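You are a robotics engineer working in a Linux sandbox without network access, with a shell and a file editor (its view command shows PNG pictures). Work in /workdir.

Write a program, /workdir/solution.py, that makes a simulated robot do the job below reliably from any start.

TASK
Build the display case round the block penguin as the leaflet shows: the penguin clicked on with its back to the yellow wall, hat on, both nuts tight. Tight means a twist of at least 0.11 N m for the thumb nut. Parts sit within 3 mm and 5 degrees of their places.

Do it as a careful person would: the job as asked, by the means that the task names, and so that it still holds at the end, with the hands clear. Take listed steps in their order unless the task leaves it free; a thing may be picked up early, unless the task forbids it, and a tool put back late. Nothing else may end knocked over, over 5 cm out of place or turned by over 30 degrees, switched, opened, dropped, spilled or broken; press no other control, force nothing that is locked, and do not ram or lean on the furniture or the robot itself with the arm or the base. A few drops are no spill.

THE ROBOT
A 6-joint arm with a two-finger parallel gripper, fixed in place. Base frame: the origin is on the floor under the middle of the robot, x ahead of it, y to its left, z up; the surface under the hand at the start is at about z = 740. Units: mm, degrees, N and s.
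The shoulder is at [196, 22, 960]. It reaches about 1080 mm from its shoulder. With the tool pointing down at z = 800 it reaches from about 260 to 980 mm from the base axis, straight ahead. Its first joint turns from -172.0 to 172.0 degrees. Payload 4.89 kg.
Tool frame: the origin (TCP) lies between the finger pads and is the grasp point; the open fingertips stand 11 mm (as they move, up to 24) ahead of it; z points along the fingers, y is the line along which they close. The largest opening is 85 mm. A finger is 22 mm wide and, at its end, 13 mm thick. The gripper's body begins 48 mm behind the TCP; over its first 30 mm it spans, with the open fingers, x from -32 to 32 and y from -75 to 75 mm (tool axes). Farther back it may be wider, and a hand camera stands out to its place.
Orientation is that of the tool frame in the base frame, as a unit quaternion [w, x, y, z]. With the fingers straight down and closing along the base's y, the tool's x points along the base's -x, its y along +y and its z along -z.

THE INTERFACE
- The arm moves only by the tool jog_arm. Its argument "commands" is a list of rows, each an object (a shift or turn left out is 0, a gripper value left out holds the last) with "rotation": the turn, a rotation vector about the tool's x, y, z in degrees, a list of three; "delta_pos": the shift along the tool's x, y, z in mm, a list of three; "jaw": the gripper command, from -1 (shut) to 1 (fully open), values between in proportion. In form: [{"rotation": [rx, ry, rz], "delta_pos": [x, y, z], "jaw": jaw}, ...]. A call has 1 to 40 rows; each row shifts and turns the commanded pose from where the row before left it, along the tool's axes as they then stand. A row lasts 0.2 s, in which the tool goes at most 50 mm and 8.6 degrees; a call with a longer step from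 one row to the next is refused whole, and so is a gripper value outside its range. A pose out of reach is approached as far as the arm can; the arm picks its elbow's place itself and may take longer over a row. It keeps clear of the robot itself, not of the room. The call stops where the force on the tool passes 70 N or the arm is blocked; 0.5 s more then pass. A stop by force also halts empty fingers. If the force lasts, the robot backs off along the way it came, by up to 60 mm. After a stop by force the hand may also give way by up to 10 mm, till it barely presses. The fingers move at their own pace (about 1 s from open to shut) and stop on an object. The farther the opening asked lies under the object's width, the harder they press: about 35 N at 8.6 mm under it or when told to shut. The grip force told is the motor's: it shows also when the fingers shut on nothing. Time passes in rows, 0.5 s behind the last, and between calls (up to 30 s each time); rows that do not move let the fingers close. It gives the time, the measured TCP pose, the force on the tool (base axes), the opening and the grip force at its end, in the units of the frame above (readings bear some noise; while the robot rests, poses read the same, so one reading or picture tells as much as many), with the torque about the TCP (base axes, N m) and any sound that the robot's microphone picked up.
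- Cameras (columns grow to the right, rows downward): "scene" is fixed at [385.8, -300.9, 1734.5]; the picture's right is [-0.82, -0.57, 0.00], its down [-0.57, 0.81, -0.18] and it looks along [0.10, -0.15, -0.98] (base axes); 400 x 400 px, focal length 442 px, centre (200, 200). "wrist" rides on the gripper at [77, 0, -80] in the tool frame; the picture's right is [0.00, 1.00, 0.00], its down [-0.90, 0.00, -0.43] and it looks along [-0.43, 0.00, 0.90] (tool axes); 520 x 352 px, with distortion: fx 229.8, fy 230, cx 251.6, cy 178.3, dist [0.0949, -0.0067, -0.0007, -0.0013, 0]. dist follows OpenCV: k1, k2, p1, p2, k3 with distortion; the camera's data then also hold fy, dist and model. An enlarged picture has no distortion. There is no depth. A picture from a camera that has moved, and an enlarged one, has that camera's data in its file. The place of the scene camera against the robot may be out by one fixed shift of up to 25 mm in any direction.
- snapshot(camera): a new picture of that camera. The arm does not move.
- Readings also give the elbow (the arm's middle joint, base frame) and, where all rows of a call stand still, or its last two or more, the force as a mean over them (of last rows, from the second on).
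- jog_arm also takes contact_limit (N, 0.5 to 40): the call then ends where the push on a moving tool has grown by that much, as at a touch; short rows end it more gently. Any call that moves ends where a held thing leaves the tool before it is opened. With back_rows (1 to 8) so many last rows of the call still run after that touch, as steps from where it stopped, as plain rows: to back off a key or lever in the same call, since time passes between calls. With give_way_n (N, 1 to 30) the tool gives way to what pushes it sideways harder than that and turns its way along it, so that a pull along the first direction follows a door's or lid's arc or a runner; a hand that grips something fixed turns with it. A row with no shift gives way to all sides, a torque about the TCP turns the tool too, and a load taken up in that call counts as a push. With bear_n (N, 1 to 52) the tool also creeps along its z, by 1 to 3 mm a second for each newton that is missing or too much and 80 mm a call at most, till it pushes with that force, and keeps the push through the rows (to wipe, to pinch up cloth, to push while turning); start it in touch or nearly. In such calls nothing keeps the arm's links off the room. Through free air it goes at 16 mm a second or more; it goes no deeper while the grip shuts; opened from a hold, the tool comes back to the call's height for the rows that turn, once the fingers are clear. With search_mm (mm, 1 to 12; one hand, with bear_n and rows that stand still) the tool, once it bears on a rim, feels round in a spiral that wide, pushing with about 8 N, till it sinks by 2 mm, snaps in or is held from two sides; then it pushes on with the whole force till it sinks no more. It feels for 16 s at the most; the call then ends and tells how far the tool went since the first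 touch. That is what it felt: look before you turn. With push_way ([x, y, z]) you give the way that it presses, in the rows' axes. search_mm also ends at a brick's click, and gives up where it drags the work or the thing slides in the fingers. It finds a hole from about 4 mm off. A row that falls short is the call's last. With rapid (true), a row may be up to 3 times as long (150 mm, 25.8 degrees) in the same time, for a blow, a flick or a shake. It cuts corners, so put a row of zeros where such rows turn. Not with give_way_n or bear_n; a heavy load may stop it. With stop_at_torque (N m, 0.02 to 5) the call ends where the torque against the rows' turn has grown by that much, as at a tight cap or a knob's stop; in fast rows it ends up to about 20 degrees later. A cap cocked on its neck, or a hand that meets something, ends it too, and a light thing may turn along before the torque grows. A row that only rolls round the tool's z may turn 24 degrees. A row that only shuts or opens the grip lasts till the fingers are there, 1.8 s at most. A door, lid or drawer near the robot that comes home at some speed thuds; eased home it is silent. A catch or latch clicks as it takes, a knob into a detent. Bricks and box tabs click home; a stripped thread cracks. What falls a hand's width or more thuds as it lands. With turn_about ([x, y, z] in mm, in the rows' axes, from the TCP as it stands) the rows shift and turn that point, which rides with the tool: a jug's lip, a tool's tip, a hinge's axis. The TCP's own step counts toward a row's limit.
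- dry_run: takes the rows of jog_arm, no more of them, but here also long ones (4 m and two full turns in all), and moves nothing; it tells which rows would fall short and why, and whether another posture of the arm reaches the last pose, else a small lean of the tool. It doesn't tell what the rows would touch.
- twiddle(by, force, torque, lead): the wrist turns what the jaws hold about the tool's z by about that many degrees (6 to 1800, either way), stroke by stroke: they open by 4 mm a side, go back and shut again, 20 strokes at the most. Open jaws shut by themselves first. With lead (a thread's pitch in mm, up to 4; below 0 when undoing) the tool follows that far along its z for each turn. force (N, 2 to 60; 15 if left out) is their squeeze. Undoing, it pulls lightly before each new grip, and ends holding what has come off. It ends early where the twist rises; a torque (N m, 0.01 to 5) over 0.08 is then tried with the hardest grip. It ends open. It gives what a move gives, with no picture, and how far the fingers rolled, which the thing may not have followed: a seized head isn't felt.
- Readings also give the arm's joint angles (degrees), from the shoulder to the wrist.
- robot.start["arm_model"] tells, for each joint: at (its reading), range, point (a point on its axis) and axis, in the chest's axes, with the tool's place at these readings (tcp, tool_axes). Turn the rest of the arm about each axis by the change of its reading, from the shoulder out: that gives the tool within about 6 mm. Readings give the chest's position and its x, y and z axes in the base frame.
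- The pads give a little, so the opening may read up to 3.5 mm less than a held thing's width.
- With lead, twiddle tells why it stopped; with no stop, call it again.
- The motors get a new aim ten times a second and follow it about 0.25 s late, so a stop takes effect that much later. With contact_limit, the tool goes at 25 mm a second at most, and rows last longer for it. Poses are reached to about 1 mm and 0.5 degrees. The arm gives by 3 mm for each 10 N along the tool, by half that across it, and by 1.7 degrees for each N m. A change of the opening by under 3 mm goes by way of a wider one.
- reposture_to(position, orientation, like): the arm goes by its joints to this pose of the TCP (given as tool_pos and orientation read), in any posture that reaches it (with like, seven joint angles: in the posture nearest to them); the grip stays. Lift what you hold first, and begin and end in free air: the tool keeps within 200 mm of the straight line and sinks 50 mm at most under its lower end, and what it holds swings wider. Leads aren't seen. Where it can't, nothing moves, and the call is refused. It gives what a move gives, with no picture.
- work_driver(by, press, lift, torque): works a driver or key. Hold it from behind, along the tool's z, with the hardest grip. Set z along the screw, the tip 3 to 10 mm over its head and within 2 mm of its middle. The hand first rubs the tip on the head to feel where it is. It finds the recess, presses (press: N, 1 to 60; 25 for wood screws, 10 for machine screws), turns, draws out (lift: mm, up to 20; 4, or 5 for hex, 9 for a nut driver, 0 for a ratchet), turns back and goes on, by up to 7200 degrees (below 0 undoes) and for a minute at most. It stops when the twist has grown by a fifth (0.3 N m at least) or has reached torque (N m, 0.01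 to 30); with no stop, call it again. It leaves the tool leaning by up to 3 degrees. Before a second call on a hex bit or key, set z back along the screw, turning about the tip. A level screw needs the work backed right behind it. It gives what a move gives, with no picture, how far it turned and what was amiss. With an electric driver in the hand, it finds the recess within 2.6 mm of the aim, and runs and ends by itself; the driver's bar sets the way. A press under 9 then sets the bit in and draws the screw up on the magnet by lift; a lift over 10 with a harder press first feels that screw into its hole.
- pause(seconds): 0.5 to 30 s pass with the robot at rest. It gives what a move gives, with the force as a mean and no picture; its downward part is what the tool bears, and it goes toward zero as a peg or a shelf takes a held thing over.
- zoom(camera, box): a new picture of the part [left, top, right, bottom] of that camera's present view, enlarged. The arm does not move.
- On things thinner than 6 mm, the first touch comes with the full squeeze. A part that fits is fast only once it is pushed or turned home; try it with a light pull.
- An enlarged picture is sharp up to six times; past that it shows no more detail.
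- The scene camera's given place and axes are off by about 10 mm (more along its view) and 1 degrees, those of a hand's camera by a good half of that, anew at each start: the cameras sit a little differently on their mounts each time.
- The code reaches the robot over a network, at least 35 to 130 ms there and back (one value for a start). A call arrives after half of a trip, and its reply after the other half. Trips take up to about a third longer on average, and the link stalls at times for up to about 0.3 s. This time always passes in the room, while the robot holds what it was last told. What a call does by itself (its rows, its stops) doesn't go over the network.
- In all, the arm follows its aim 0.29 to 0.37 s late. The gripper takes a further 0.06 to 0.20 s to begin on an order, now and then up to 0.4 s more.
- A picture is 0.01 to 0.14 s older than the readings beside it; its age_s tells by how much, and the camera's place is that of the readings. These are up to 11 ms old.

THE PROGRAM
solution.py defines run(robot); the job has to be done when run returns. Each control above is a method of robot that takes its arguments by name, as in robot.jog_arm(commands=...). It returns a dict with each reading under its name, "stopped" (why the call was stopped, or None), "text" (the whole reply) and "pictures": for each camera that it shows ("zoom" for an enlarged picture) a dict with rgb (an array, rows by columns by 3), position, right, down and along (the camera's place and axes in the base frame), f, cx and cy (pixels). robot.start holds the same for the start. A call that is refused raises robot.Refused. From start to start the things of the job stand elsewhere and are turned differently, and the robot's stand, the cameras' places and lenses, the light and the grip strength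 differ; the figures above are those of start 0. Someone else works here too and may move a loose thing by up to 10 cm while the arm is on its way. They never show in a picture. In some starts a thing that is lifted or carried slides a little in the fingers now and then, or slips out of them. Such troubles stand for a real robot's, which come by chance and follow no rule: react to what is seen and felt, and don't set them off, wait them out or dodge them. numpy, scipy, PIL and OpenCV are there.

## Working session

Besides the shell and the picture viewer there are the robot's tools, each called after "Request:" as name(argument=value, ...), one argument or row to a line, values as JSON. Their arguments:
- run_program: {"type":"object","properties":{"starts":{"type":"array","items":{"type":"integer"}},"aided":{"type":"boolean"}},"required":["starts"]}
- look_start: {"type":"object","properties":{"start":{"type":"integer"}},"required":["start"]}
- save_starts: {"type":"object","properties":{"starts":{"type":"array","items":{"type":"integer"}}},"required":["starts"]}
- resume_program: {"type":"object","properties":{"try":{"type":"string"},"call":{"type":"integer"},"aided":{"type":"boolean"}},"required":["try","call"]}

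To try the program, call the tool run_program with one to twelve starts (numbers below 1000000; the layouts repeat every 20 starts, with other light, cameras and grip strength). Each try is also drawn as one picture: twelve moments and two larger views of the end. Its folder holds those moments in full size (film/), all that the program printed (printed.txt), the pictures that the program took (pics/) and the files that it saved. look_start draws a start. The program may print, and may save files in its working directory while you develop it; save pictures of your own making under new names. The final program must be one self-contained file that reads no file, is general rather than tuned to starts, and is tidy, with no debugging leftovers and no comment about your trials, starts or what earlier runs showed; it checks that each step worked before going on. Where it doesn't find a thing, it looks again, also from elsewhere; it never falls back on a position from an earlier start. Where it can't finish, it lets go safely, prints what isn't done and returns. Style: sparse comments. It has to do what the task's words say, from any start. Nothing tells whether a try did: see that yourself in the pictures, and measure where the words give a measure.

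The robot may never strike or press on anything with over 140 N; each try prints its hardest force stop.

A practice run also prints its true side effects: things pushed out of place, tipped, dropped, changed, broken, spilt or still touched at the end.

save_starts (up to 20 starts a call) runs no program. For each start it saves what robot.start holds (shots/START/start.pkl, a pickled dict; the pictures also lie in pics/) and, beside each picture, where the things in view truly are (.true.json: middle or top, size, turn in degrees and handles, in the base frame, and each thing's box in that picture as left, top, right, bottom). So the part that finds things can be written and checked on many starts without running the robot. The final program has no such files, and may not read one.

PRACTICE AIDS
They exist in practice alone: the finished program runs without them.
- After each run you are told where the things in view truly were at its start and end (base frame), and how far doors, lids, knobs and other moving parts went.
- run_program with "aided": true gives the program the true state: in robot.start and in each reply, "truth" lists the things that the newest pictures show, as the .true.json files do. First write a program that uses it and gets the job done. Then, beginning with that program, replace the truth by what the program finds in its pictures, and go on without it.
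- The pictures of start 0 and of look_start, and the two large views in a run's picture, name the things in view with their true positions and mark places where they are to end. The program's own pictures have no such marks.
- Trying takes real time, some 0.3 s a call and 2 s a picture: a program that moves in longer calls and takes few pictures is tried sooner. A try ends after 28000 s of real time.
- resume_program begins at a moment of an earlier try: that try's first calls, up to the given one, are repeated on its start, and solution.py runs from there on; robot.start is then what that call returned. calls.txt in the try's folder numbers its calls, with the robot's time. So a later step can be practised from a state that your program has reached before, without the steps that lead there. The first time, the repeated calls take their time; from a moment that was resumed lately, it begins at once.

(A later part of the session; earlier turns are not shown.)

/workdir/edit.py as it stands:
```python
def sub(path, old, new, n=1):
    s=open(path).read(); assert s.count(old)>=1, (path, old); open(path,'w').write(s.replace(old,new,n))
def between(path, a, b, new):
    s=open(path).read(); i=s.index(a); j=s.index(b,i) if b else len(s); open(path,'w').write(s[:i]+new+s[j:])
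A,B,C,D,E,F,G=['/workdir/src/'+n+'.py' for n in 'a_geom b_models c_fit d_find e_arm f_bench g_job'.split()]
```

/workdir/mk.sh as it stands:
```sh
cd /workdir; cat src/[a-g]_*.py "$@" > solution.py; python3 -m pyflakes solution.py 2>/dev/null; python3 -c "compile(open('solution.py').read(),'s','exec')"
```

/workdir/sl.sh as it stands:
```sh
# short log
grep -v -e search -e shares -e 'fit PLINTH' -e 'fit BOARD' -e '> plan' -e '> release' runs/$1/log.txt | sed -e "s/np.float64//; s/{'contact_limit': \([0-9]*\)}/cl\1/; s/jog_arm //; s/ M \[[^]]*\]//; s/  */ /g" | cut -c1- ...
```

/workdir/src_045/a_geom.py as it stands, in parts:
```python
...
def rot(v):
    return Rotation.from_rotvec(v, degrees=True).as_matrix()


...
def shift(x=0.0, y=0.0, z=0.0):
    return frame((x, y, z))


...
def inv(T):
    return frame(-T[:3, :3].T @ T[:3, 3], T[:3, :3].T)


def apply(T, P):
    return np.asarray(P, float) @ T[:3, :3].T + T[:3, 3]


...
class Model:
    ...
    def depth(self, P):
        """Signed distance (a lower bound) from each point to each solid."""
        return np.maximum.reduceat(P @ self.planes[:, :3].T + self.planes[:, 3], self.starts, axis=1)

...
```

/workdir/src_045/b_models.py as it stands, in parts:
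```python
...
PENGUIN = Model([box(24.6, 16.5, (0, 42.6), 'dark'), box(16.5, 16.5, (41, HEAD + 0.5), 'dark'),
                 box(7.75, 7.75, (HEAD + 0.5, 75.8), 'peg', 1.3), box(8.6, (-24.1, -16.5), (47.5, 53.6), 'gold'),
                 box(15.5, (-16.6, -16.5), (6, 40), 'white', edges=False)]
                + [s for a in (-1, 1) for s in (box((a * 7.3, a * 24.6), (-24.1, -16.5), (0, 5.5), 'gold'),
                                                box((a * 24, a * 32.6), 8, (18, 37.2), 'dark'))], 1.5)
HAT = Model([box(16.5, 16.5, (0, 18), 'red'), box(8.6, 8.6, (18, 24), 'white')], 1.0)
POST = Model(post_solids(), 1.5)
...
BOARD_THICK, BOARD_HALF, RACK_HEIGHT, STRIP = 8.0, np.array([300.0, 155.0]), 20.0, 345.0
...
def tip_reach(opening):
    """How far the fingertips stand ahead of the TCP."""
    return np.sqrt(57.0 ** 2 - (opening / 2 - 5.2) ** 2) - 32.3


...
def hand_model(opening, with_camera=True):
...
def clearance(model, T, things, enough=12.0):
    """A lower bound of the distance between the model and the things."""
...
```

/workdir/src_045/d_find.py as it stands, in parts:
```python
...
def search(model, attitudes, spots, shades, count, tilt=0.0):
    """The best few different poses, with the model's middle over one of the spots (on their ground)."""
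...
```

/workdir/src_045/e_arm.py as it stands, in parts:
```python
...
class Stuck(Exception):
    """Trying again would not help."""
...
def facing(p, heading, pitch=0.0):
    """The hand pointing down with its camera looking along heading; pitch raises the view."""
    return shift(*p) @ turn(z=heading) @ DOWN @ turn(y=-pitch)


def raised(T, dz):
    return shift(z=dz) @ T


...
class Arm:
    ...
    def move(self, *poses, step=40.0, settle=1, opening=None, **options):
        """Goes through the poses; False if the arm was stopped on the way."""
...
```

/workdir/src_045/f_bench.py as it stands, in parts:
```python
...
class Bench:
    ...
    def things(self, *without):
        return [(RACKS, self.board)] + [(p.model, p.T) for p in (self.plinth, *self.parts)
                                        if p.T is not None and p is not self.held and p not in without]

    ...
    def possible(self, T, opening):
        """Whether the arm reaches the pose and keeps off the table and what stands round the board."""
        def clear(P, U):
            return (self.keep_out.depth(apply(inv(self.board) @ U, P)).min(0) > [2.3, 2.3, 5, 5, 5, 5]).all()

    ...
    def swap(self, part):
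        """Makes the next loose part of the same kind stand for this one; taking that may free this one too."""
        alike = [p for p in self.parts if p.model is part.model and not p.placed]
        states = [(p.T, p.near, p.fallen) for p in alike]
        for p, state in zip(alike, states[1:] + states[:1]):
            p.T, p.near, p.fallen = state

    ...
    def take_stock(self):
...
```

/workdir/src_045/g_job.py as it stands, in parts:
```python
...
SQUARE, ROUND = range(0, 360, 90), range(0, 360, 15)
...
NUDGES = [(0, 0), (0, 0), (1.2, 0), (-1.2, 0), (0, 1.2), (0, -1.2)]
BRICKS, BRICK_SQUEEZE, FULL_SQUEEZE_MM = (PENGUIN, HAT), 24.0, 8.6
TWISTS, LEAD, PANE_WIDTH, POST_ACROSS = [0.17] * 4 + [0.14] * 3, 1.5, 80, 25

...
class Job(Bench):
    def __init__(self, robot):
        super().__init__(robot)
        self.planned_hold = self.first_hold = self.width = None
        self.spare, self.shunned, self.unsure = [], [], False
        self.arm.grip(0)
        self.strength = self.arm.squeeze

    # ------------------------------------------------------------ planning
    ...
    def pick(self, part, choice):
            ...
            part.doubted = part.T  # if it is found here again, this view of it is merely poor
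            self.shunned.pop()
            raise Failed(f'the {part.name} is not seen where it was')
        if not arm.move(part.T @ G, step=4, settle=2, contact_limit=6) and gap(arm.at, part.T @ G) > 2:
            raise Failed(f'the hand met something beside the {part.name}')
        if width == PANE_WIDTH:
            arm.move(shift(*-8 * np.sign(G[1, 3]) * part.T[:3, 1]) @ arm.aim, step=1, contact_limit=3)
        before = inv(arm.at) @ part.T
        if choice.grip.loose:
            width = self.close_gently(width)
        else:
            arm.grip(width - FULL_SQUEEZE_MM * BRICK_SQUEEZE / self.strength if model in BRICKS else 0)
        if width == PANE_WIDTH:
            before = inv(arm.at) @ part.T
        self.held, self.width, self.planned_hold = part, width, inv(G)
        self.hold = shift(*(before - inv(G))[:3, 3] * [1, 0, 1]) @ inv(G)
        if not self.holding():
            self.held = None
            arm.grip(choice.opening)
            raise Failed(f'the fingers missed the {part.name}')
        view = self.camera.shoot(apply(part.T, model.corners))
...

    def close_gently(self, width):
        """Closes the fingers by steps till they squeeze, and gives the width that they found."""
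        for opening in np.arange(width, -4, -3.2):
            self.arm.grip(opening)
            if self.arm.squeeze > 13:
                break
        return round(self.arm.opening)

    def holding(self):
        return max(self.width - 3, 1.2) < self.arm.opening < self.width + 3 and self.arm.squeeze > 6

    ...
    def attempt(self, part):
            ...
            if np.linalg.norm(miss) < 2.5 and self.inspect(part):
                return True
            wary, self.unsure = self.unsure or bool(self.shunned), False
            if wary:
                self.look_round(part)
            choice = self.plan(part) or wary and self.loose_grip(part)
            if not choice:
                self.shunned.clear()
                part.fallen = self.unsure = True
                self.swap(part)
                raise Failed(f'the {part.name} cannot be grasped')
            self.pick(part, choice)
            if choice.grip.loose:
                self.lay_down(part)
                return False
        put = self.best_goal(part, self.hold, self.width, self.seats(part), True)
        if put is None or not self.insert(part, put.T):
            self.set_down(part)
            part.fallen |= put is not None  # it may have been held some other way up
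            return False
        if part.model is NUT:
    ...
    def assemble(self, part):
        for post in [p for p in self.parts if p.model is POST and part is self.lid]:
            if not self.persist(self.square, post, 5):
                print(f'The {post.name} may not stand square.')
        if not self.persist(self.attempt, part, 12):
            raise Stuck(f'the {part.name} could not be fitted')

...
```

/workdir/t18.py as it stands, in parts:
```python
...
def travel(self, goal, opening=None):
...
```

Request:
run_program(
  starts=[121,105,96],
  aided=true,
)

```text
start 121: the program ran to its end; ended at 6 s after 5 calls; force stops 0; side effects: none; picture: runs/049_start121/film.png
truly, at the start (base frame, mm): case plinth middle [467.0, -387.0, 815.0], turned -56.0 degrees; corner post middle [345.0, -496.0, 798.0], turned -139.0 degrees; corner post middle [292.0, -542.0, 798.0], turned -139.0 degrees; acrylic pane middle [634.0, -234.0, 797.0], turned -139.0 degrees; acrylic pane middle [670.0, -275.0, 797.0], turned -139.0 degrees; acrylic pane middle [706.0, -317.0, 797.0], turned -139.0 degrees; case lid middle [390.0, -664.0, 761.0], turned 116.0 degrees; block penguin middle [627.0, -518.0, 786.0], turned -21.0 degrees; red bobble hat middle [586.0, -636.0, 757.0], turned 130.0 degrees; thumb nut middle [438.0, -519.0, 755.0], turned 51.0 degrees; thumb nut middle [732.0, -491.0, 755.0], turned -18.0 degrees
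truly, at the end (base frame, mm): case plinth middle [467.0, -387.0, 815.0], turned -56.0 degrees; corner post middle [345.0, -496.0, 798.0], turned -139.0 degrees; corner post middle [292.0, -542.0, 798.0], turned -139.0 degrees; acrylic pane middle [634.0, -234.0, 797.0], turned -139.0 degrees; acrylic pane middle [670.0, -275.0, 797.0], turned -139.0 degrees; acrylic pane middle [706.0, -317.0, 797.0], turned -139.0 degrees; case lid middle [390.0, -664.0, 761.0], turned 116.0 degrees; block penguin middle [627.0, -518.0, 786.0], turned -21.0 degrees; red bobble hat middle [586.0, -636.0, 757.0], turned 130.0 degrees; thumb nut middle [438.0, -519.0, 755.0], turned 51.0 degrees; thumb nut middle [732.0, -491.0, 755.0], turned -18.0 degrees
[(0.0, 25.8), (0.0, 25.7), (0.0, 26.2), (0.0, 26.1), (0.0, 26.0)]

start 105: the program ran to its end; ended at 6 s after 5 calls; force stops 0; side effects: none; picture: runs/049_start105/film.png
truly, at the start (base frame, mm): case plinth middle [410.0, -269.0, 815.0], turned 107.0 degrees; corner post middle [276.0, -348.0, 798.0], turned -136.0 degrees; corner post middle [225.0, -396.0, 798.0], turned -136.0 degrees; acrylic pane middle [552.0, -73.0, 797.0], turned -136.0 degrees; acrylic pane middle [590.0, -113.0, 797.0], turned -136.0 degrees; acrylic pane middle [628.0, -153.0, 797.0], turned -136.0 degrees; case lid middle [372.0, -528.0, 761.0], turned 83.0 degrees; block penguin middle [488.0, -434.0, 786.0], turned 69.0 degrees; red bobble hat middle [592.0, -289.0, 760.0], turned -42.0 degrees; thumb nut middle [678.0, -252.0, 755.0], turned 56.0 degrees; thumb nut middle [466.0, -136.0, 755.0], turned 157.0 degrees; case work board middle [482.0, -289.0, 754.0], turned -136.0 degrees; case leaflet middle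 [694.0, -486.0, 873.0], turned -134.0 degrees
truly, at the end (base frame, mm): case plinth middle [410.0, -269.0, 815.0], turned 107.0 degrees; corner post middle [276.0, -348.0, 798.0], turned -136.0 degrees; corner post middle [225.0, -396.0, 798.0], turned -136.0 degrees; acrylic pane middle [552.0, -73.0, 797.0], turned -136.0 degrees; acrylic pane middle [590.0, -113.0, 797.0], turned -136.0 degrees; acrylic pane middle [628.0, -153.0, 797.0], turned -136.0 degrees; case lid middle [372.0, -528.0, 761.0], turned 83.0 degrees; block penguin middle [488.0, -434.0, 786.0], turned 69.0 degrees; red bobble hat middle [592.0, -289.0, 760.0], turned -42.0 degrees; thumb nut middle [678.0, -252.0, 755.0], turned 56.0 degrees; thumb nut middle [466.0, -136.0, 755.0], turned 157.0 degrees; case work board middle [482.0, -289.0, 754.0], turned -136.0 degrees; case leaflet middle [694.0, -486.0, 873.0], turned -134.0 degrees
[(0.6, 28.4), (0.6, 28.2), (0.6, 28.0), (0.6, 28.0), (0.6, 28.5)]

start 96: the program ran to its end; ended at 6 s after 5 calls; force stops 0; side effects: none; picture: runs/049_start96/film.png
truly, at the start (base frame, mm): case plinth middle [556.0, -363.0, 815.0], turned 128.0 degrees; corner post middle [306.0, -395.0, 798.0], turned -137.0 degrees; corner post middle [254.0, -442.0, 798.0], turned -137.0 degrees; acrylic pane middle [587.0, -124.0, 797.0], turned -137.0 degrees; acrylic pane middle [624.0, -164.0, 797.0], turned -137.0 degrees; acrylic pane middle [661.0, -205.0, 797.0], turned -137.0 degrees; case lid middle [367.0, -507.0, 761.0], turned 118.0 degrees; block penguin middle [340.0, -362.0, 786.0], turned -54.0 degrees; red bobble hat middle [355.0, -256.0, 757.0], turned -126.0 degrees; thumb nut middle [421.0, -290.0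, 755.0], turned -62.0 degrees; thumb nut middle [480.0, -248.0, 755.0], turned -170.0 degrees; black two-by-four brick middle [874.0, 204.0, 746.0], turned -135.0 degrees; black two-by-four brick middle [919.0, 112.0, 746.0], turned -133.0 degrees; black two-by-four brick middle [911.0, 169.0, 746.0], turned 43.0 degrees
truly, at the end (base frame, mm): case plinth middle [556.0, -363.0, 815.0], turned 128.0 degrees; corner post middle [306.0, -395.0, 798.0], turned -137.0 degrees; corner post middle [254.0, -442.0, 798.0], turned -137.0 degrees; acrylic pane middle [587.0, -124.0, 797.0], turned -137.0 degrees; acrylic pane middle [624.0, -164.0, 797.0], turned -137.0 degrees; acrylic pane middle [661.0, -205.0, 797.0], turned -137.0 degrees; case lid middle [367.0, -507.0, 761.0], turned 118.0 degrees; block penguin middle [340.0, -362.0, 786.0], turned -54.0 degrees; red bobble hat middle [355.0, -256.0, 757.0], turned -126.0 degrees; thumb nut middle [421.0, -290.0, 755.0], turned -62.0 degrees; thumb nut middle [480.0, -248.0, 755.0], turned -170.0 degrees; black two-by-four brick middle [874.0, 204.0, 746.0], turned -135.0 degrees; black two-by-four brick middle [911.0, 169.0, 746.0], turned 43.0 degrees
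[(0.0, 27.2), (0.0, 26.9), (0.0, 26.7), (0.0, 27.3), (0.0, 27.4)]
```

```bash
cd /workdir && python3 - <<'E'
from edit import *
sub(G,"BRICKS, BRICK_SQUEEZE, FULL_SQUEEZE_MM = (PENGUIN, HAT), 24.0, 8.6\n","BRICKS, GENTLE, FULL_SQUEEZE_MM, MOST_N_PER_MM = (PENGUIN, HAT), 24.0, 8.6, 5.5\n")
sub(G,"""        self.arm.grip(0)
        self.strength = self.arm.squeeze
""","")
sub(G,"""        if choice.grip.loose:
            width = self.close_gently(width)
        else:
            arm.grip(width - FULL_SQUEEZE_MM * BRICK_SQUEEZE / self.strength if model in BRICKS else 0)
""","""        if choice.grip.loose or model in BRICKS:
            self.close_gently(width)
            width = round(arm.opening) if choice.grip.loose else width
        else:
            arm.grip(0)
""")
between(G,"    def close_gently(self, width):","    def holding(self):",'''    def close_gently(self, width):
        """Closes the fingers by steps, each too short to pass a squeeze that bricks can bear."""
        arm, opening = self.arm, width - 3.0
        while opening > -4:
            arm.grip(opening)
            if arm.squeeze > GENTLE - 4 or arm.opening - opening > FULL_SQUEEZE_MM:
                return
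            opening -= (GENTLE - arm.squeeze) / MOST_N_PER_MM

''')
E
grep -n -A12 'def close_gently' src/g_job.py; grep -n 'strength' src/*.py
cat > t19.py <<'E'
_gently = Job.close_gently
def close_gently(self, width):
    arm, out = self.arm, []
    _grip = arm.grip
    def grip(o):
        _grip(o); out.append('%.1f:%.1f/%.1f%s' % (o, arm.opening, arm.squeeze, arm.heard))
    arm.grip = grip
    _gently(self, width)
    print(' '.join(out)); o = float(out[-1].split(':')[0]); out.clear()
    for k in range(1, 12):
        grip(o - 0.6 * k)
        if arm.squeeze < 5: break
    print('on:', ' '.join(out))
    raise Stuck('test')
Job.close_gently = close_gently
Job.let_go = lambda self: None
E
sh mk.sh t19.py
```

```text
255:    def close_gently(self, width):
256-        """Closes the fingers by steps, each too short to pass a squeeze that bricks can bear."""
257-        arm, opening = self.arm, width - 3.0
258-        while opening > -4:
259-            arm.grip(opening)
260-            if arm.squeeze > GENTLE - 4 or arm.opening - opening > FULL_SQUEEZE_MM:
261-                return
262-            opening -= (GENTLE - arm.squeeze) / MOST_N_PER_MM
263-
264-    def holding(self):
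265-        return max(self.width - 3, 1.2) < self.arm.opening < self.width + 3 and self.arm.squeeze > 6
266-
267-    def fit_hold(self, view, T, sigma, reach):
src/c_fit.py:87:    """The edge strength across each visible model edge, and how a change of pose moves it."""
src/c_fit.py:105:            self.strength = np.zeros((0, 81))
src/c_fit.py:112:        strength = np.where(known, np.maximum((change * step[:, None]).sum(2), 0), np.linalg.norm(change, axis=2))
src/c_fit.py:113:        self.strength = strength * view.inside(at, 1)
src/c_fit.py:128:def best_shift(J, strength, offsets, sigma):
src/c_fit.py:132:    score = strength / (0.5 * strength.max(1, keepdims=True) + 0.5 * strength + 5)
src/c_fit.py:145:def nearest_peaks(strength, offsets, expected, width):
src/c_fit.py:146:    left, mid, right = strength[:, :-2], strength[:, 1:-1], strength[:, 2:]
src/c_fit.py:164:        J, strength, pixel = [np.concatenate([getattr(s, k) for s in sets]) for k in ('J', 'strength', 'pixel')]
src/c_fit.py:173:            delta[:6] = best_shift(J[few], strength[few], offsets, sigma)
src/c_fit.py:177:            where, height = nearest_peaks(strength, offsets, J @ delta, 1.5 * width)
```

Request:
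run_program(
  starts=[121,95,91],
  aided=true,
)

```text
start 121: the program ran to its end; ended at 187 s after 86 calls; force stops 0; side effects: case penguin broken; bit~0/5 is still touched; picture: runs/050_start121/film.png
truly, at the start (base frame, mm): case plinth middle [467.0, -387.0, 815.0], turned -56.0 degrees; corner post middle [345.0, -496.0, 798.0], turned -139.0 degrees; corner post middle [292.0, -542.0, 798.0], turned -139.0 degrees; acrylic pane middle [634.0, -234.0, 797.0], turned -139.0 degrees; acrylic pane middle [670.0, -275.0, 797.0], turned -139.0 degrees; acrylic pane middle [706.0, -317.0, 797.0], turned -139.0 degrees; case lid middle [390.0, -664.0, 761.0], turned 116.0 degrees; block penguin middle [627.0, -518.0, 786.0], turned -21.0 degrees; red bobble hat middle [586.0, -636.0, 757.0], turned 130.0 degrees; thumb nut middle [438.0, -519.0, 755.0], turned 51.0 degrees; thumb nut middle [732.0, -491.0, 755.0], turned -18.0 degrees
truly, at the end (base frame, mm): case plinth middle [467.0, -387.0, 815.0], turned -56.0 degrees; corner post middle [345.0, -496.0, 798.0], turned -139.0 degrees; corner post middle [292.0, -542.0, 798.0], turned -139.0 degrees; acrylic pane middle [634.0, -234.0, 797.0], turned -139.0 degrees; acrylic pane middle [670.0, -275.0, 797.0], turned -139.0 degrees; acrylic pane middle [706.0, -317.0, 797.0], turned -139.0 degrees; case lid middle [390.0, -664.0, 761.0], turned 116.0 degrees; block penguin middle [-5269.0, 6113.0, -59962.0], turned -21.0 degrees; red bobble hat middle [586.0, -636.0, 757.0], turned 130.0 degrees; thumb nut middle [438.0, -519.0, 755.0], turned 51.0 degrees; thumb nut middle [732.0, -491.0, 755.0], turned -18.0 degrees; case work board middle [554.0, -447.0, 754.0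], turned -139.0 degrees; case leaflet middle [777.0, -671.0, 873.0], turned -138.0 degrees
30.0:31.9/6.0 26.7:31.9/22.0
on: 26.1:31.9/30.5 25.5:31.9/30.7 24.9:27.2/10.0crash 24.3:27.2/10.7 23.7:27.2/15.0 23.1:27.2/18.8 22.5:27.2/18.6 21.9:27.2/22.8 21.3:27.2/22.9 20.7:27.2/22.6 20.1:27.2/30.1
Stopped: test. Not done: penguin, hat, left post, right post, left pane, right pane, front pane, lid, left nut, right nut

start 95: the program ran to its end; ended at 117 s after 56 calls; force stops 0; side effects: case penguin is still touched; picture: runs/050_start95/film.png
truly, at the start (base frame, mm): case plinth middle [420.0, -262.0, 815.0], turned -136.0 degrees; corner post middle [253.0, -362.0, 798.0], turned -136.0 degrees; corner post middle [203.0, -411.0, 798.0], turned -136.0 degrees; acrylic pane middle [525.0, -84.0, 797.0], turned -136.0 degrees; acrylic pane middle [564.0, -123.0, 797.0], turned -136.0 degrees; acrylic pane middle [602.0, -162.0, 797.0], turned -136.0 degrees; case lid middle [336.0, -531.0, 761.0], turned 49.0 degrees; block penguin middle [277.0, -313.0, 786.0], turned 141.0 degrees; red bobble hat middle [661.0, -332.0, 758.0], turned -54.0 degrees; thumb nut middle [626.0, -276.0, 755.0], turned -24.0 degrees; thumb nut middle [500.0, -157.0, 755.0], turned -45.0 degrees; folded yellow t-shirt middle [117.0, -618.0, 771.0], turned -134.0 degrees; folded yellow t-shirt middle [127.0, -623.0, 750.0], turned -136.0 degrees; case work board middle [458.0, -301.0, 754.0], turned -136.0 degrees
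truly, at the end (base frame, mm): case plinth middle [420.0, -262.0, 815.0], turned -136.0 degrees; corner post middle [253.0, -362.0, 798.0], turned -136.0 degrees; corner post middle [203.0, -411.0, 798.0], turned -136.0 degrees; acrylic pane middle [525.0, -84.0, 797.0], turned -136.0 degrees; acrylic pane middle [564.0, -123.0, 797.0], turned -136.0 degrees; acrylic pane middle [602.0, -162.0, 797.0], turned -136.0 degrees; case lid middle [336.0, -531.0, 761.0], turned 49.0 degrees; block penguin middle [278.0, -314.0, 786.0], turned 141.0 degrees; red bobble hat middle [662.0, -332.0, 757.0], turned -53.0 degrees; thumb nut middle [626.0, -276.0, 755.0], turned -24.0 degrees; thumb nut middle [500.0, -157.0, 755.0], turned -45.0 degrees; case work board middle [458.0, -301.0, 754.0], turned -136.0 degrees; folded yellow t-shirt middle [127.0, -623.0, 750.0], turned -136.0 degrees; folded yellow t-shirt middle [117.0, -618.0, 771.0], turned -134.0 degrees
30.0:32.0/6.9 26.9:32.0/21.0
on: 26.3:32.0/25.9 25.7:32.0/26.2 25.1:32.0/25.3 24.5:32.0/34.4 23.9:32.0/34.9 23.3:32.0/43.7 22.7:32.0/43.7 22.1:32.0/43.6 21.5:32.0/42.6 20.9:32.0/43.8 20.3:32.0/43.5
Stopped: test. Not done: penguin, hat, left post, right post, left pane, right pane, front pane, lid, left nut, right nut

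start 91: the program ran to its end; ended at 118 s after 58 calls; force stops 0; side effects: case penguin is still touched; picture: runs/050_start91/film.png
truly, at the start (base frame, mm): case plinth middle [642.0, -348.0, 815.0], turned 130.0 degrees; corner post middle [395.0, -384.0, 798.0], turned -136.0 degrees; corner post middle [345.0, -432.0, 798.0], turned -136.0 degrees; acrylic pane middle [671.0, -108.0, 797.0], turned -136.0 degrees; acrylic pane middle [709.0, -148.0, 797.0], turned -136.0 degrees; acrylic pane middle [747.0, -187.0, 797.0], turned -136.0 degrees; case lid middle [410.0, -513.0, 761.0], turned 5.0 degrees; block penguin middle [469.0, -329.0, 786.0], turned -38.0 degrees; red bobble hat middle [567.0, -482.0, 760.0], turned 122.0 degrees; thumb nut middle [516.0, -206.0, 755.0], turned 133.0 degrees; thumb nut middle [649.0, -84.0, 755.0], turned -125.0 degrees; black two-by-four brick middle [945.0, 204.0, 746.0], turned -135.0 degrees; case work board middle [602.0, -325.0, 754.0], turned -136.0 degrees; black two-by-four brick middle [989.0, 113.0, 746.0], turned -133.0 degrees
truly, at the end (base frame, mm): case plinth middle [642.0, -348.0, 815.0], turned 130.0 degrees; corner post middle [395.0, -384.0, 798.0], turned -136.0 degrees; corner post middle [345.0, -432.0, 798.0], turned -136.0 degrees; acrylic pane middle [671.0, -108.0, 797.0], turned -136.0 degrees; acrylic pane middle [709.0, -148.0, 797.0], turned -136.0 degrees; acrylic pane middle [747.0, -187.0, 797.0], turned -136.0 degrees; case lid middle [410.0, -513.0, 761.0], turned 5.0 degrees; block penguin middle [471.0, -330.0, 786.0], turned -37.0 degrees; red bobble hat middle [567.0, -482.0, 760.0], turned 122.0 degrees; thumb nut middle [516.0, -206.0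, 755.0], turned 133.0 degrees; thumb nut middle [649.0, -84.0, 755.0], turned -125.0 degrees; case work board middle [602.0, -325.0, 754.0], turned -136.0 degrees; folded yellow t-shirt middle [233.0, -658.0, 750.0], turned -136.0 degrees; case leaflet middle [830.0, -553.0, 873.0], turned -125.0 degrees; folded yellow t-shirt middle [223.0, -654.0, 771.0], turned -134.0 degrees
30.0:32.1/3.1 26.2:32.1/12.5 24.1:32.1/16.2 22.7:32.1/20.9
on: 22.1:32.1/20.5 21.5:32.1/20.8 20.9:32.1/20.7 20.3:32.1/20.6 19.7:32.1/20.8 19.1:32.1/20.8 18.5:32.1/20.7 17.9:32.1/20.5 17.3:32.1/21.0 16.7:32.1/20.7 16.1:32.1/20.8
Stopped: test. Not done: penguin, hat, left post, right post, left pane, right pane, front pane, lid, left nut, right nut
```

```bash
cd /workdir && grep -l "crash" runs/*/log.txt | tr '\n' ' '; echo; grep -h -B3 -m1 "crash" runs/*/log.txt | grep -e jog_arm -e '> ' | cut -c1-170 | head -20; python3 - <<'E'
import glob,re,collections
res=collections.defaultdict(list)
for f in sorted(glob.glob('runs/*/log.txt')):
    s=int(f.split('start')[1].split('/')[0]); on=False
    for l in open(f):
        if '> pick penguin' in l: on=True
        m=re.search(r' w (3[0-4]\.\d) (\d+\.\d)',l)
        if on and m and float(m[2])>5: res[s].append(float(m[2])); break
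print(sorted((round(max(v)),s) for s,v in res.items() if max(v)>28))
E
```

```text
runs/019_start21/log.txt 
[ 38 95s] > pick penguin
[ 44 118s]     jog_arm {} -> None [629.6, -513.9, 815.3] F [-0.09, -0.04, -0.07] M [-0.01, 0.01, 0.01] w 54.1 44.0 {'heard': 'crash'}
[(28, 45), (28, 99), (29, 9), (30, 20), (30, 30), (30, 35), (30, 52), (30, 70), (30, 77), (30, 108), (31, 46), (32, 11), (32, 64), (32, 69), (32, 97), (33, 14), (33, 96), (34, 5), (34, 19), (34, 26), (34, 48), (35, 7), (35, 22), (38, 105)]
```

```bash
cd /workdir && grep -h "snap" runs/04[67]_*/log.txt | sed -e 's/.*contact_limit.: \([0-9]*\)}.*F \[[^,]*, [^,]*, \([^]]*\)\].* w \([0-9.]*\) \([0-9.]*\).*/\1:\2/' | tr '\n' ' '; echo; sh sl.sh 046_start91 150 | awk '/> insert penguin/{f=1} /> examine left post/{exit} f' | grep -v -e ' f0' | head -24
```

```text
12:1.1 12:-0.6 12:0.8 12:0.5 12:0.7 12:1.4 12:1.1 12:0.5 12:0.5 12:0.4 12:8.1 12:10.8 8:0.8 12:0.8 12:1.8 12:2.4 12:0.8 12:9.8 20:0.2 12:0.6 12:-0.6 12:0.1 12:0.9 12:0.7 12:1.0 12:-0.3 12:1.0 12:0.5 12:2.0 12:2.2 12:-0.1 12:10.5 12:1.3 12:0.4 12:1.3 12:0.3 12:1.7 12:0.8 12:-0.3 12:0.3 12:-0.3 12:0.3 12:0.8 12:-0.8 12:0.8 12:-1.2 12:0.8 12:1.1 12:0.6 
[ 47 106s] > insert penguin
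[ 54 130s] cl8 -> None [642.6, -348.0, 843.6] F [2.0, 3.5, 0.4] w 32.2 21.1 
[ 55 132s] cl12 -> TOUCH [642.6, -348.2, 841.7] F [0.2, 0.9, 1.1] w 32.2 20.9 {'heard': 'snap'}
[ 56 134s] {} -> None [642.6, -348.2, 841.7] F [0.09, 0.13, 0.11] w 44.6 0.2 
[ 57 136s] > inspect penguin
[ 59 144s] {} -> None [670.4, -301.0, 946.7] F [-0.04, -0.18, -0.15] w 85.3 0.1 
[ 63 147s] placed True
[ 63 147s] > examine hat
[ 69 156s] < examine cpu 3.6
[ 69 156s] grasp merit 12.6 open 51 at [ 0. 0. 27.] lean 0
[ 69 156s] > pick hat
[ 71 165s] {} -> None [565.2, -483.3, 946.0] F [0.24, -0.22, 0.06] w 51.0 0.0 
[ 75 177s] {} -> None [566.0, -482.4, 771.5] F [0.39, -0.53, 1.27] w 32.0 20.9 
[ 77 180s] > insert hat
[ 89 204s] cl12 -> TOUCH [641.5, -348.9, 862.7] F [1.1, -1.0, 0.5] w 32.0 21.4 {'heard': 'snap'}
[ 89 204s] < insert cpu 6.1
[ 90 206s] {} -> None [641.5, -349.0, 862.7] F [0.01, -0.2, -0.13] w 44.5 0.1 
[ 91 208s] > inspect hat
[ 93 212s] {} -> None [619.5, -363.4, 951.0] F [-0.12, 0.35, -0.1] w 85.2 0.1 
[ 97 215s] placed True
```

```bash
cd /workdir && python3 - <<'E'
from edit import *
sub(G,"(PENGUIN, HAT), 24.0, 8.6, 5.5\n","(PENGUIN, HAT), 18.0, 8.6, 5.5\n")
between(G,"    def close_gently(self, width):","    def holding(self):",'''    def close_gently(self, width):
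        """Closes the fingers by small steps till they squeeze enough; a hard squeeze breaks bricks."""
        arm, opening = self.arm, width - 2.0
        while opening > -4:
            arm.grip(opening)
            if arm.squeeze > GENTLE or arm.opening - opening > FULL_SQUEEZE_MM + 1:
                return
            opening -= max((GENTLE - arm.squeeze) / MOST_N_PER_MM, 0.9)

''')
E
cat > t19.py <<'E'
_gently = Job.close_gently
def close_gently(self, width):
    arm, out = self.arm, []
    _grip = arm.grip
    def grip(o):
        _grip(o); out.append('%.0f%s' % (arm.squeeze, arm.heard))
    arm.grip = grip
    _gently(self, width)
    del arm.grip
    print('squeeze', ' '.join(out))
Job.close_gently = close_gently
def _run(robot):
    job = Job(robot); job.take_stock()
    for part in job.parts[:2]: job.assemble(part)
E
sh mk.sh dbg.py t19.py
```

```text
(no output)
```

Request:
run_program(
  starts=[121,21,95,91,105,98],
  aided=true,
)

```text
start 121: the program ran to its end; ended at 304 s after 137 calls; force stops 0; side effects: none; picture: runs/051_start121/film.png
truly, at the start (base frame, mm): case plinth middle [467.0, -387.0, 815.0], turned -56.0 degrees; corner post middle [345.0, -496.0, 798.0], turned -139.0 degrees; corner post middle [292.0, -542.0, 798.0], turned -139.0 degrees; acrylic pane middle [634.0, -234.0, 797.0], turned -139.0 degrees; acrylic pane middle [670.0, -275.0, 797.0], turned -139.0 degrees; acrylic pane middle [706.0, -317.0, 797.0], turned -139.0 degrees; case lid middle [390.0, -664.0, 761.0], turned 116.0 degrees; block penguin middle [627.0, -518.0, 786.0], turned -21.0 degrees; red bobble hat middle [586.0, -636.0, 757.0], turned 130.0 degrees; thumb nut middle [438.0, -519.0, 755.0], turned 51.0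 degrees; thumb nut middle [732.0, -491.0, 755.0], turned -18.0 degrees
truly, at the end (base frame, mm): case plinth middle [467.0, -386.0, 815.0], turned -56.0 degrees; corner post middle [345.0, -496.0, 798.0], turned -139.0 degrees; corner post middle [292.0, -542.0, 798.0], turned -139.0 degrees; acrylic pane middle [634.0, -234.0, 797.0], turned -139.0 degrees; acrylic pane middle [670.0, -275.0, 797.0], turned -139.0 degrees; acrylic pane middle [706.0, -317.0, 797.0], turned -139.0 degrees; case lid middle [390.0, -664.0, 761.0], turned 116.0 degrees; block penguin middle [464.0, -389.0, 811.0], turned -56.0 degrees; red bobble hat middle [467.0, -386.0, 851.0], turned 35.0 degrees; thumb nut middle [438.0, -519.0, 755.0], turned 51.0 degrees; thumb nut middle [732.0, -491.0, 755.0], turned -18.0 degrees; case work board middle [554.0, -447.0, 754.0], turned -139.0 degrees; case leaflet middle [777.0, -671.0, 873.0], turned -138.0 degrees
squeeze 3 18
squeeze 6 18
cpu 77 wall 294 pics 42

start 21: the program ran to its end; ended at 265 s after 135 calls; force stops 0; side effects: none; picture: runs/051_start21/film.png
truly, at the start (base frame, mm): case plinth middle [467.0, -387.0, 815.0], turned -56.0 degrees; corner post middle [345.0, -496.0, 798.0], turned -139.0 degrees; corner post middle [292.0, -542.0, 798.0], turned -139.0 degrees; acrylic pane middle [634.0, -234.0, 797.0], turned -139.0 degrees; acrylic pane middle [670.0, -275.0, 797.0], turned -139.0 degrees; acrylic pane middle [706.0, -317.0, 797.0], turned -139.0 degrees; case lid middle [390.0, -664.0, 761.0], turned 116.0 degrees; block penguin middle [627.0, -518.0, 786.0], turned -21.0 degrees; red bobble hat middle [586.0, -636.0, 757.0], turned 130.0 degrees; thumb nut middle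 [437.0, -519.0, 755.0], turned 51.0 degrees; thumb nut middle [731.0, -491.0, 755.0], turned -18.0 degrees; case work board middle [554.0, -447.0, 754.0], turned -139.0 degrees
truly, at the end (base frame, mm): case plinth middle [467.0, -386.0, 815.0], turned -56.0 degrees; corner post middle [345.0, -496.0, 798.0], turned -139.0 degrees; corner post middle [292.0, -542.0, 798.0], turned -139.0 degrees; acrylic pane middle [634.0, -234.0, 797.0], turned -139.0 degrees; acrylic pane middle [670.0, -275.0, 797.0], turned -139.0 degrees; acrylic pane middle [706.0, -317.0, 797.0], turned -139.0 degrees; case lid middle [390.0, -664.0, 761.0], turned 116.0 degrees; block penguin middle [464.0, -389.0, 811.0], turned -56.0 degrees; red bobble hat middle [467.0, -386.0, 851.0], turned 35.0 degrees; thumb nut middle [437.0, -519.0, 755.0], turned 51.0 degrees; thumb nut middle [731.0, -491.0, 755.0], turned -18.0 degrees; case work board middle [554.0, -447.0, 754.0], turned -139.0 degrees; case leaflet middle [776.0, -671.0, 873.0], turned -138.0 degrees
squeeze 3 25
squeeze 4 20
cpu 63 wall 295 pics 41

start 95: the program ran to its end; ended at 215 s after 99 calls; force stops 0; side effects: none; picture: runs/051_start95/film.png
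truly, at the start (base frame, mm): case plinth middle [420.0, -262.0, 815.0], turned -136.0 degrees; corner post middle [253.0, -362.0, 798.0], turned -136.0 degrees; corner post middle [203.0, -411.0, 798.0], turned -136.0 degrees; acrylic pane middle [525.0, -84.0, 797.0], turned -136.0 degrees; acrylic pane middle [564.0, -123.0, 797.0], turned -136.0 degrees; acrylic pane middle [602.0, -162.0, 797.0], turned -136.0 degrees; case lid middle [336.0, -531.0, 761.0], turned 49.0 degrees; block penguin middle [277.0, -313.0, 786.0], turned 141.0 degrees; red bobble hat middle [661.0, -332.0, 758.0], turned -54.0 degrees; thumb nut middle [626.0, -276.0, 755.0], turned -24.0 degrees; thumb nut middle [500.0, -157.0, 755.0], turned -45.0 degrees; folded yellow t-shirt middle [117.0, -618.0, 771.0], turned -134.0 degrees; folded yellow t-shirt middle [127.0, -623.0, 750.0], turned -136.0 degrees; case work board middle [458.0, -301.0, 754.0], turned -136.0 degrees
truly, at the end (base frame, mm): case plinth middle [420.0, -261.0, 815.0], turned -136.0 degrees; corner post middle [253.0, -362.0, 798.0], turned -136.0 degrees; corner post middle [203.0, -411.0, 798.0], turned -136.0 degrees; acrylic pane middle [525.0, -84.0, 797.0], turned -136.0 degrees; acrylic pane middle [564.0, -123.0, 797.0], turned -136.0 degrees; acrylic pane middle [602.0, -162.0, 797.0], turned -136.0 degrees; case lid middle [336.0, -531.0, 761.0], turned 49.0 degrees; block penguin middle [417.0, -259.0, 811.0], turned -135.0 degrees; red bobble hat middle [420.0, -261.0, 851.0], turned -46.0 degrees; thumb nut middle [626.0, -276.0, 755.0], turned -24.0 degrees; thumb nut middle [500.0, -157.0, 755.0], turned -45.0 degrees; case work board middle [458.0, -301.0, 754.0], turned -136.0 degrees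; case leaflet middle [693.0, -539.0, 873.0], turned -126.0 degrees
squeeze 3 16 22
squeeze 5 12 17 25
cpu 53 wall 224 pics 28

start 91: the program ran to its end; ended at 222 s after 104 calls; force stops 0; side effects: none; picture: runs/051_start91/film.png
truly, at the start (base frame, mm): case plinth middle [642.0, -348.0, 815.0], turned 130.0 degrees; corner post middle [395.0, -384.0, 798.0], turned -136.0 degrees; corner post middle [345.0, -432.0, 798.0], turned -136.0 degrees; acrylic pane middle [671.0, -108.0, 797.0], turned -136.0 degrees; acrylic pane middle [709.0, -148.0, 797.0], turned -136.0 degrees; acrylic pane middle [747.0, -187.0, 797.0], turned -136.0 degrees; case lid middle [410.0, -513.0, 761.0], turned 5.0 degrees; block penguin middle [469.0, -329.0, 786.0], turned -38.0 degrees; red bobble hat middle [567.0, -482.0, 760.0], turned 122.0 degrees; thumb nut middle [516.0, -206.0, 755.0], turned 133.0 degrees; thumb nut middle [649.0, -84.0, 755.0], turned -125.0 degrees; black two-by-four brick middle [945.0, 204.0, 746.0], turned -135.0 degrees; case work board middle [602.0, -325.0, 754.0], turned -136.0 degrees; black two-by-four brick middle [989.0, 113.0, 746.0], turned -133.0 degrees
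truly, at the end (base frame, mm): case plinth middle [642.0, -348.0, 815.0], turned 130.0 degrees; corner post middle [395.0, -384.0, 798.0], turned -136.0 degrees; corner post middle [345.0, -432.0, 798.0], turned -136.0 degrees; acrylic pane middle [671.0, -108.0, 797.0], turned -136.0 degrees; acrylic pane middle [709.0, -148.0, 797.0], turned -136.0 degrees; acrylic pane middle [747.0, -187.0, 797.0], turned -136.0 degrees; case lid middle [410.0, -513.0, 761.0], turned 5.0 degrees; block penguin middle [645.0, -345.0, 811.0], turned 130.0 degrees; red bobble hat middle [642.0, -348.0, 851.0], turned 130.0 degrees; thumb nut middle [516.0, -206.0, 755.0], turned 133.0 degrees; thumb nut middle [649.0, -84.0, 755.0], turned -125.0 degrees; case work board middle [602.0, -325.0, 754.0], turned -136.0 degrees; case leaflet middle [830.0, -553.0, 873.0], turned -125.0 degrees
squeeze 1 8 13 12 16 21
squeeze 2 8 13 12 17 20
cpu 51 wall 239 pics 28

start 105: the program ran to its end; ended at 219 s after 100 calls; force stops 0; side effects: none; picture: runs/051_start105/film.png
truly, at the start (base frame, mm): case plinth middle [410.0, -269.0, 815.0], turned 107.0 degrees; corner post middle [276.0, -348.0, 798.0], turned -136.0 degrees; corner post middle [225.0, -396.0, 798.0], turned -136.0 degrees; acrylic pane middle [552.0, -73.0, 797.0], turned -136.0 degrees; acrylic pane middle [590.0, -113.0, 797.0], turned -136.0 degrees; acrylic pane middle [628.0, -153.0, 797.0], turned -136.0 degrees; case lid middle [372.0, -528.0, 761.0], turned 83.0 degrees; block penguin middle [488.0, -434.0, 786.0], turned 69.0 degrees; red bobble hat middle [592.0, -289.0, 760.0], turned -42.0 degrees; thumb nut middle [678.0, -252.0, 755.0], turned 56.0 degrees; thumb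 nut middle [466.0, -136.0, 755.0], turned 157.0 degrees; case work board middle [482.0, -289.0, 754.0], turned -136.0 degrees; case leaflet middle [694.0, -486.0, 873.0], turned -134.0 degrees
truly, at the end (base frame, mm): case plinth middle [410.0, -268.0, 815.0], turned 107.0 degrees; corner post middle [276.0, -348.0, 798.0], turned -136.0 degrees; corner post middle [225.0, -396.0, 798.0], turned -136.0 degrees; acrylic pane middle [552.0, -73.0, 797.0], turned -136.0 degrees; acrylic pane middle [590.0, -113.0, 797.0], turned -136.0 degrees; acrylic pane middle [628.0, -153.0, 797.0], turned -136.0 degrees; case lid middle [372.0, -528.0, 761.0], turned 83.0 degrees; block penguin middle [414.0, -267.0, 811.0], turned 107.0 degrees; red bobble hat middle [410.0, -268.0, 851.0], turned 17.0 degrees; thumb nut middle [678.0, -252.0, 755.0], turned 56.0 degrees; thumb nut middle [466.0, -136.0, 755.0], turned 157.0 degrees; case work board middle [482.0, -289.0, 754.0], turned -136.0 degrees; case leaflet middle [694.0, -486.0, 873.0], turned -134.0 degrees
squeeze 3 22
squeeze 2 22
cpu 58 wall 231 pics 30

start 98: the program ran to its end; ended at 222 s after 105 calls; force stops 0; side effects: none; picture: runs/051_start98/film.png
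truly, at the start (base frame, mm): case plinth middle [350.0, -421.0, 815.0], turned 39.0 degrees; corner post middle [223.0, -470.0, 798.0], turned -137.0 degrees; corner post middle [171.0, -518.0, 798.0], turned -137.0 degrees; acrylic pane middle [503.0, -199.0, 797.0], turned -137.0 degrees; acrylic pane middle [540.0, -240.0, 797.0], turned -137.0 degrees; acrylic pane middle [578.0, -280.0, 797.0], turned -137.0 degrees; case lid middle [323.0, -623.0, 761.0], turned -133.0 degrees; block penguin middle [606.0, -393.0, 786.0], turned -6.0 degrees; red bobble hat middle [386.0, -525.0, 760.0], turned 16.0 degrees; thumb nut middle [485.0, -360.0, 755.0], turned 137.0 degrees; thumb nut middle [530.0, -468.0, 755.0], turned -176.0 degrees; case work board middle [430.0, -415.0, 754.0], turned -137.0 degrees; folded yellow t-shirt middle [81.0, -724.0, 771.0], turned -134.0 degrees
truly, at the end (base frame, mm): case plinth middle [350.0, -421.0, 815.0], turned 39.0 degrees; corner post middle [223.0, -470.0, 798.0], turned -137.0 degrees; corner post middle [171.0, -518.0, 798.0], turned -137.0 degrees; acrylic pane middle [503.0, -199.0, 797.0], turned -137.0 degrees; acrylic pane middle [540.0, -240.0, 797.0], turned -137.0 degrees; acrylic pane middle [578.0, -280.0, 797.0], turned -137.0 degrees; case lid middle [323.0, -623.0, 761.0], turned -133.0 degrees; block penguin middle [352.0, -424.0, 811.0], turned 39.0 degrees; red bobble hat middle [350.0, -421.0, 851.0], turned 39.0 degrees; thumb nut middle [485.0, -360.0, 755.0], turned 137.0 degrees; thumb nut middle [530.0, -468.0, 755.0], turned -176.0 degrees; case work board middle [430.0, -415.0, 754.0], turned -137.0 degrees; case leaflet middle [705.0, -606.0, 873.0], turned -123.0 degrees; folded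 yellow t-shirt middle [81.0, -724.0, 771.0], turned -134.0 degrees
squeeze 1 13 18 23
squeeze 3 13 13 18 22
cpu 59 wall 245 pics 30
```

```bash
cd /workdir && export OMP_NUM_THREADS=1 && python3 chk.py 051 | sed -e "s/'pL', .*'uR'//" ; grep -c snap runs/051*/log.txt | tr '\n' ' '
```

```text
051_start105 missing [] off []
051_start121 missing [] off []
051_start21 missing [] off []
051_start91 missing [] off []
051_start95 missing [] off []
051_start98 missing [] off []
runs/051_start105/log.txt:2 runs/051_start121/log.txt:2 runs/051_start21/log.txt:2 runs/051_start91/log.txt:2 runs/051_start95/log.txt:2 runs/051_start98/log.txt:2 
```

```bash
cd /workdir && python3 - <<'E'
import glob,re,collections,numpy as np
res=collections.defaultdict(list);tw=collections.Counter();F=collections.defaultdict(list)
for f in sorted(glob.glob('runs/0[34][0-9]*/log.txt')):
    cur=None;step=None
    for l in open(f):
        m=re.search(r'> (pick|insert|tighten|square|set_down|release|inspect|examine) ?(?:left |right |front )?(\w*)',l)
        if m: step=m[1];cur=m[2] or cur
        m=re.search(r'jog_arm.*F \[([^]]*)\].* w (\d+\.\d) (\d+\.\d)',l)
        if m and float(m[3])>12 and step in('pick','insert'): res[cur].append(float(m[2]))
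        if m and step: F[step,cur].append(np.linalg.norm(eval(m[1])))
        m=re.search(r"twiddle.*'torque': ([\d.]+).*-> (.{0,60})",l)
        if m: tw[m[1],re.sub(r'[-\d.]+','#',m[2])[:48]]+=1
for k,v in res.items(): print(k,len(v),np.percentile(v,[0,1,5,50,95,99,100]).round(1))
print(tw.most_common(8))
print({k:round(max(v)) for k,v in F.items() if max(v)>14})
E
```

```text
penguin 201 [31.6 31.6 31.8 32.  32.2 63.9 75.4]
hat 432 [31.5 31.7 31.8 32.  32.4 33.8 33.8]
post 436 [ 0.   0.  17.7 18.  18.2 18.3 18.3]
pane 548 [ 0.1  2.4  2.5  2.8  9.3 80.1 80.2]
lid 193 [ 0.   0.  25.3 25.6 25.8 25.9 26. ]
nut 362 [ 0.   0.  21.  22.4 23.  23.1 23.2]
[(('0.17', 'None [#, #, #] F [#, #, #] M [#, #'), 139), (('0.17', 'the twist at the wrist rose to the torque asked '), 126), (('0.17', 'None [#, #, #] F [#, #, #] M [#, '), 62), (('0.17', 'None [#, #, #] F [#, #, #] M [#,'), 39), (('0.17', 'None [#, #, #] F [#, #, #] M [#'), 11), (('0.17', 'None [#, #, #] F [#, #, #] M [#, #,'), 1), (('0.17', 'the grip shut on nothing [#, #, #] F [#, #'), 1)]
{('insert', 'hat'): 15}
```

```bash
cd /workdir && cat runs/044_start80/printed.txt | head -5; cat runs/044_start76/printed.txt | head -5; python3 - <<'E'
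import cv2,glob,numpy as np
ims=[]
for r in ('044_start80','044_start76'):
    L=[l for l in open(f'runs/{r}/log.txt')]
    k=[i for i,l in enumerate(L) if '> examine left post' in l][1]
    n=[l for l in L[k:] if 'measure POST' in l][0].split('] ')[1][:4]
    ims.append(cv2.resize(cv2.imread(glob.glob(f'runs/{r}/{n}_*.jpg')[0]),(520,352)))
cv2.imwrite('v/a.png',np.hstack(ims))
E
```

```text
left post: TEST DROP
bare [405.  -2.] part [393.  -2.   1.]
left post: the left post cannot be grasped
bare [ 380. -100.] part [ 261. -100.   50.]
placed
left post: TEST DROP
bare [375.  -8.] part [366.  -8.   2.]
left post: the left post cannot be grasped
bare [ 350. -100.] part [ 260. -100.   50.]
placed
```

View /workdir/v/a.png

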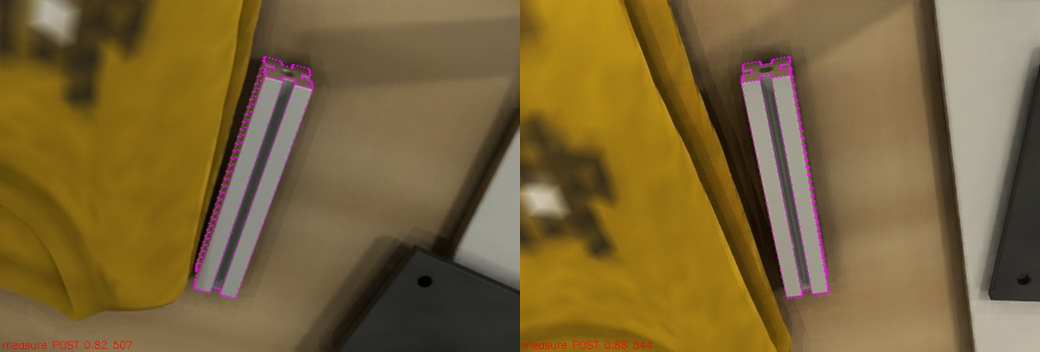

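```bash
cd /workdir && cp -r src src_051 && python3 - <<'E'
from edit import *
sub(G,"    def holding(self):",'''    def freedom(self, part, way):
        """The room round the part once shifted that way; the table's edge counts as an obstacle."""
        T = shift(*way) @ part.T
        P = apply(inv(self.board) @ T, part.model.skin)
        return min(self.keep_out.depth(P)[:, 2:].min(), P[:, 1].min() + BOARD_HALF[1] + 20,
                   clearance(part.model, T, self.things(part), 40))

    def drag(self, part):
        """Presses the shut fingertips on a low part that has no room round it, and draws it into the open."""
        arm, heights = self.arm, apply(part.T, part.model.corners)[:, 2]
        way = max((rot([0, 0, heading]) @ [30, 0, 0] for heading in ROUND),
                  key=lambda w: self.freedom(part, w / 3) + self.freedom(part, w))
        top = np.r_[apply(part.T, part.model.centre)[:2], heights.max() + tip_reach(0)]
        for aside, heading in itertools.product((0, 0.2, 0.4) * int(np.ptp(heights) < 45), ROUND):
            hand = facing(top + aside * way, heading)
            if all(self.possible(U, 0) and clearance(hand_model(0), U, self.things(part), 3) > 2
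                   for U in (hand, shift(*way) @ hand)):
                self.travel(raised(hand, 12), 0)
                if not arm.move(raised(hand, -np.ptp(heights) / 2 - 3), step=2, contact_limit=6):
                    arm.move(shift(*way) @ arm.aim, step=4, contact_limit=15)
                    part.T = shift(*way / 2) @ part.T
                return arm.move(raised(arm.aim, 25), step=5)

    def holding(self):''')
sub(G,"""                part.fallen = self.unsure = True
                self.swap(part)
""","""                part.fallen = self.unsure = True
                if wary:
                    self.drag(part)
                self.swap(part)
""")
E
cp t18.py t20.py && cat >> t20.py <<'E'
Job.swap = lambda self, part: None
_drag = Job.drag
def drag(self, part):
    a = apply(inv(self.board) @ part.T, part.model.centre); r = _drag(self, part)
    print('drag', r, a.round(), '->', apply(inv(self.board) @ part.T, part.model.centre).round())
Job.drag = drag
_persist = Job.persist
Job.persist = lambda self, step, part, tries: _persist(self, step, part, 7)
E
sh mk.sh dbg.py t20.py; awk 'length>120' src/*.py
```

```text
(no output)
```

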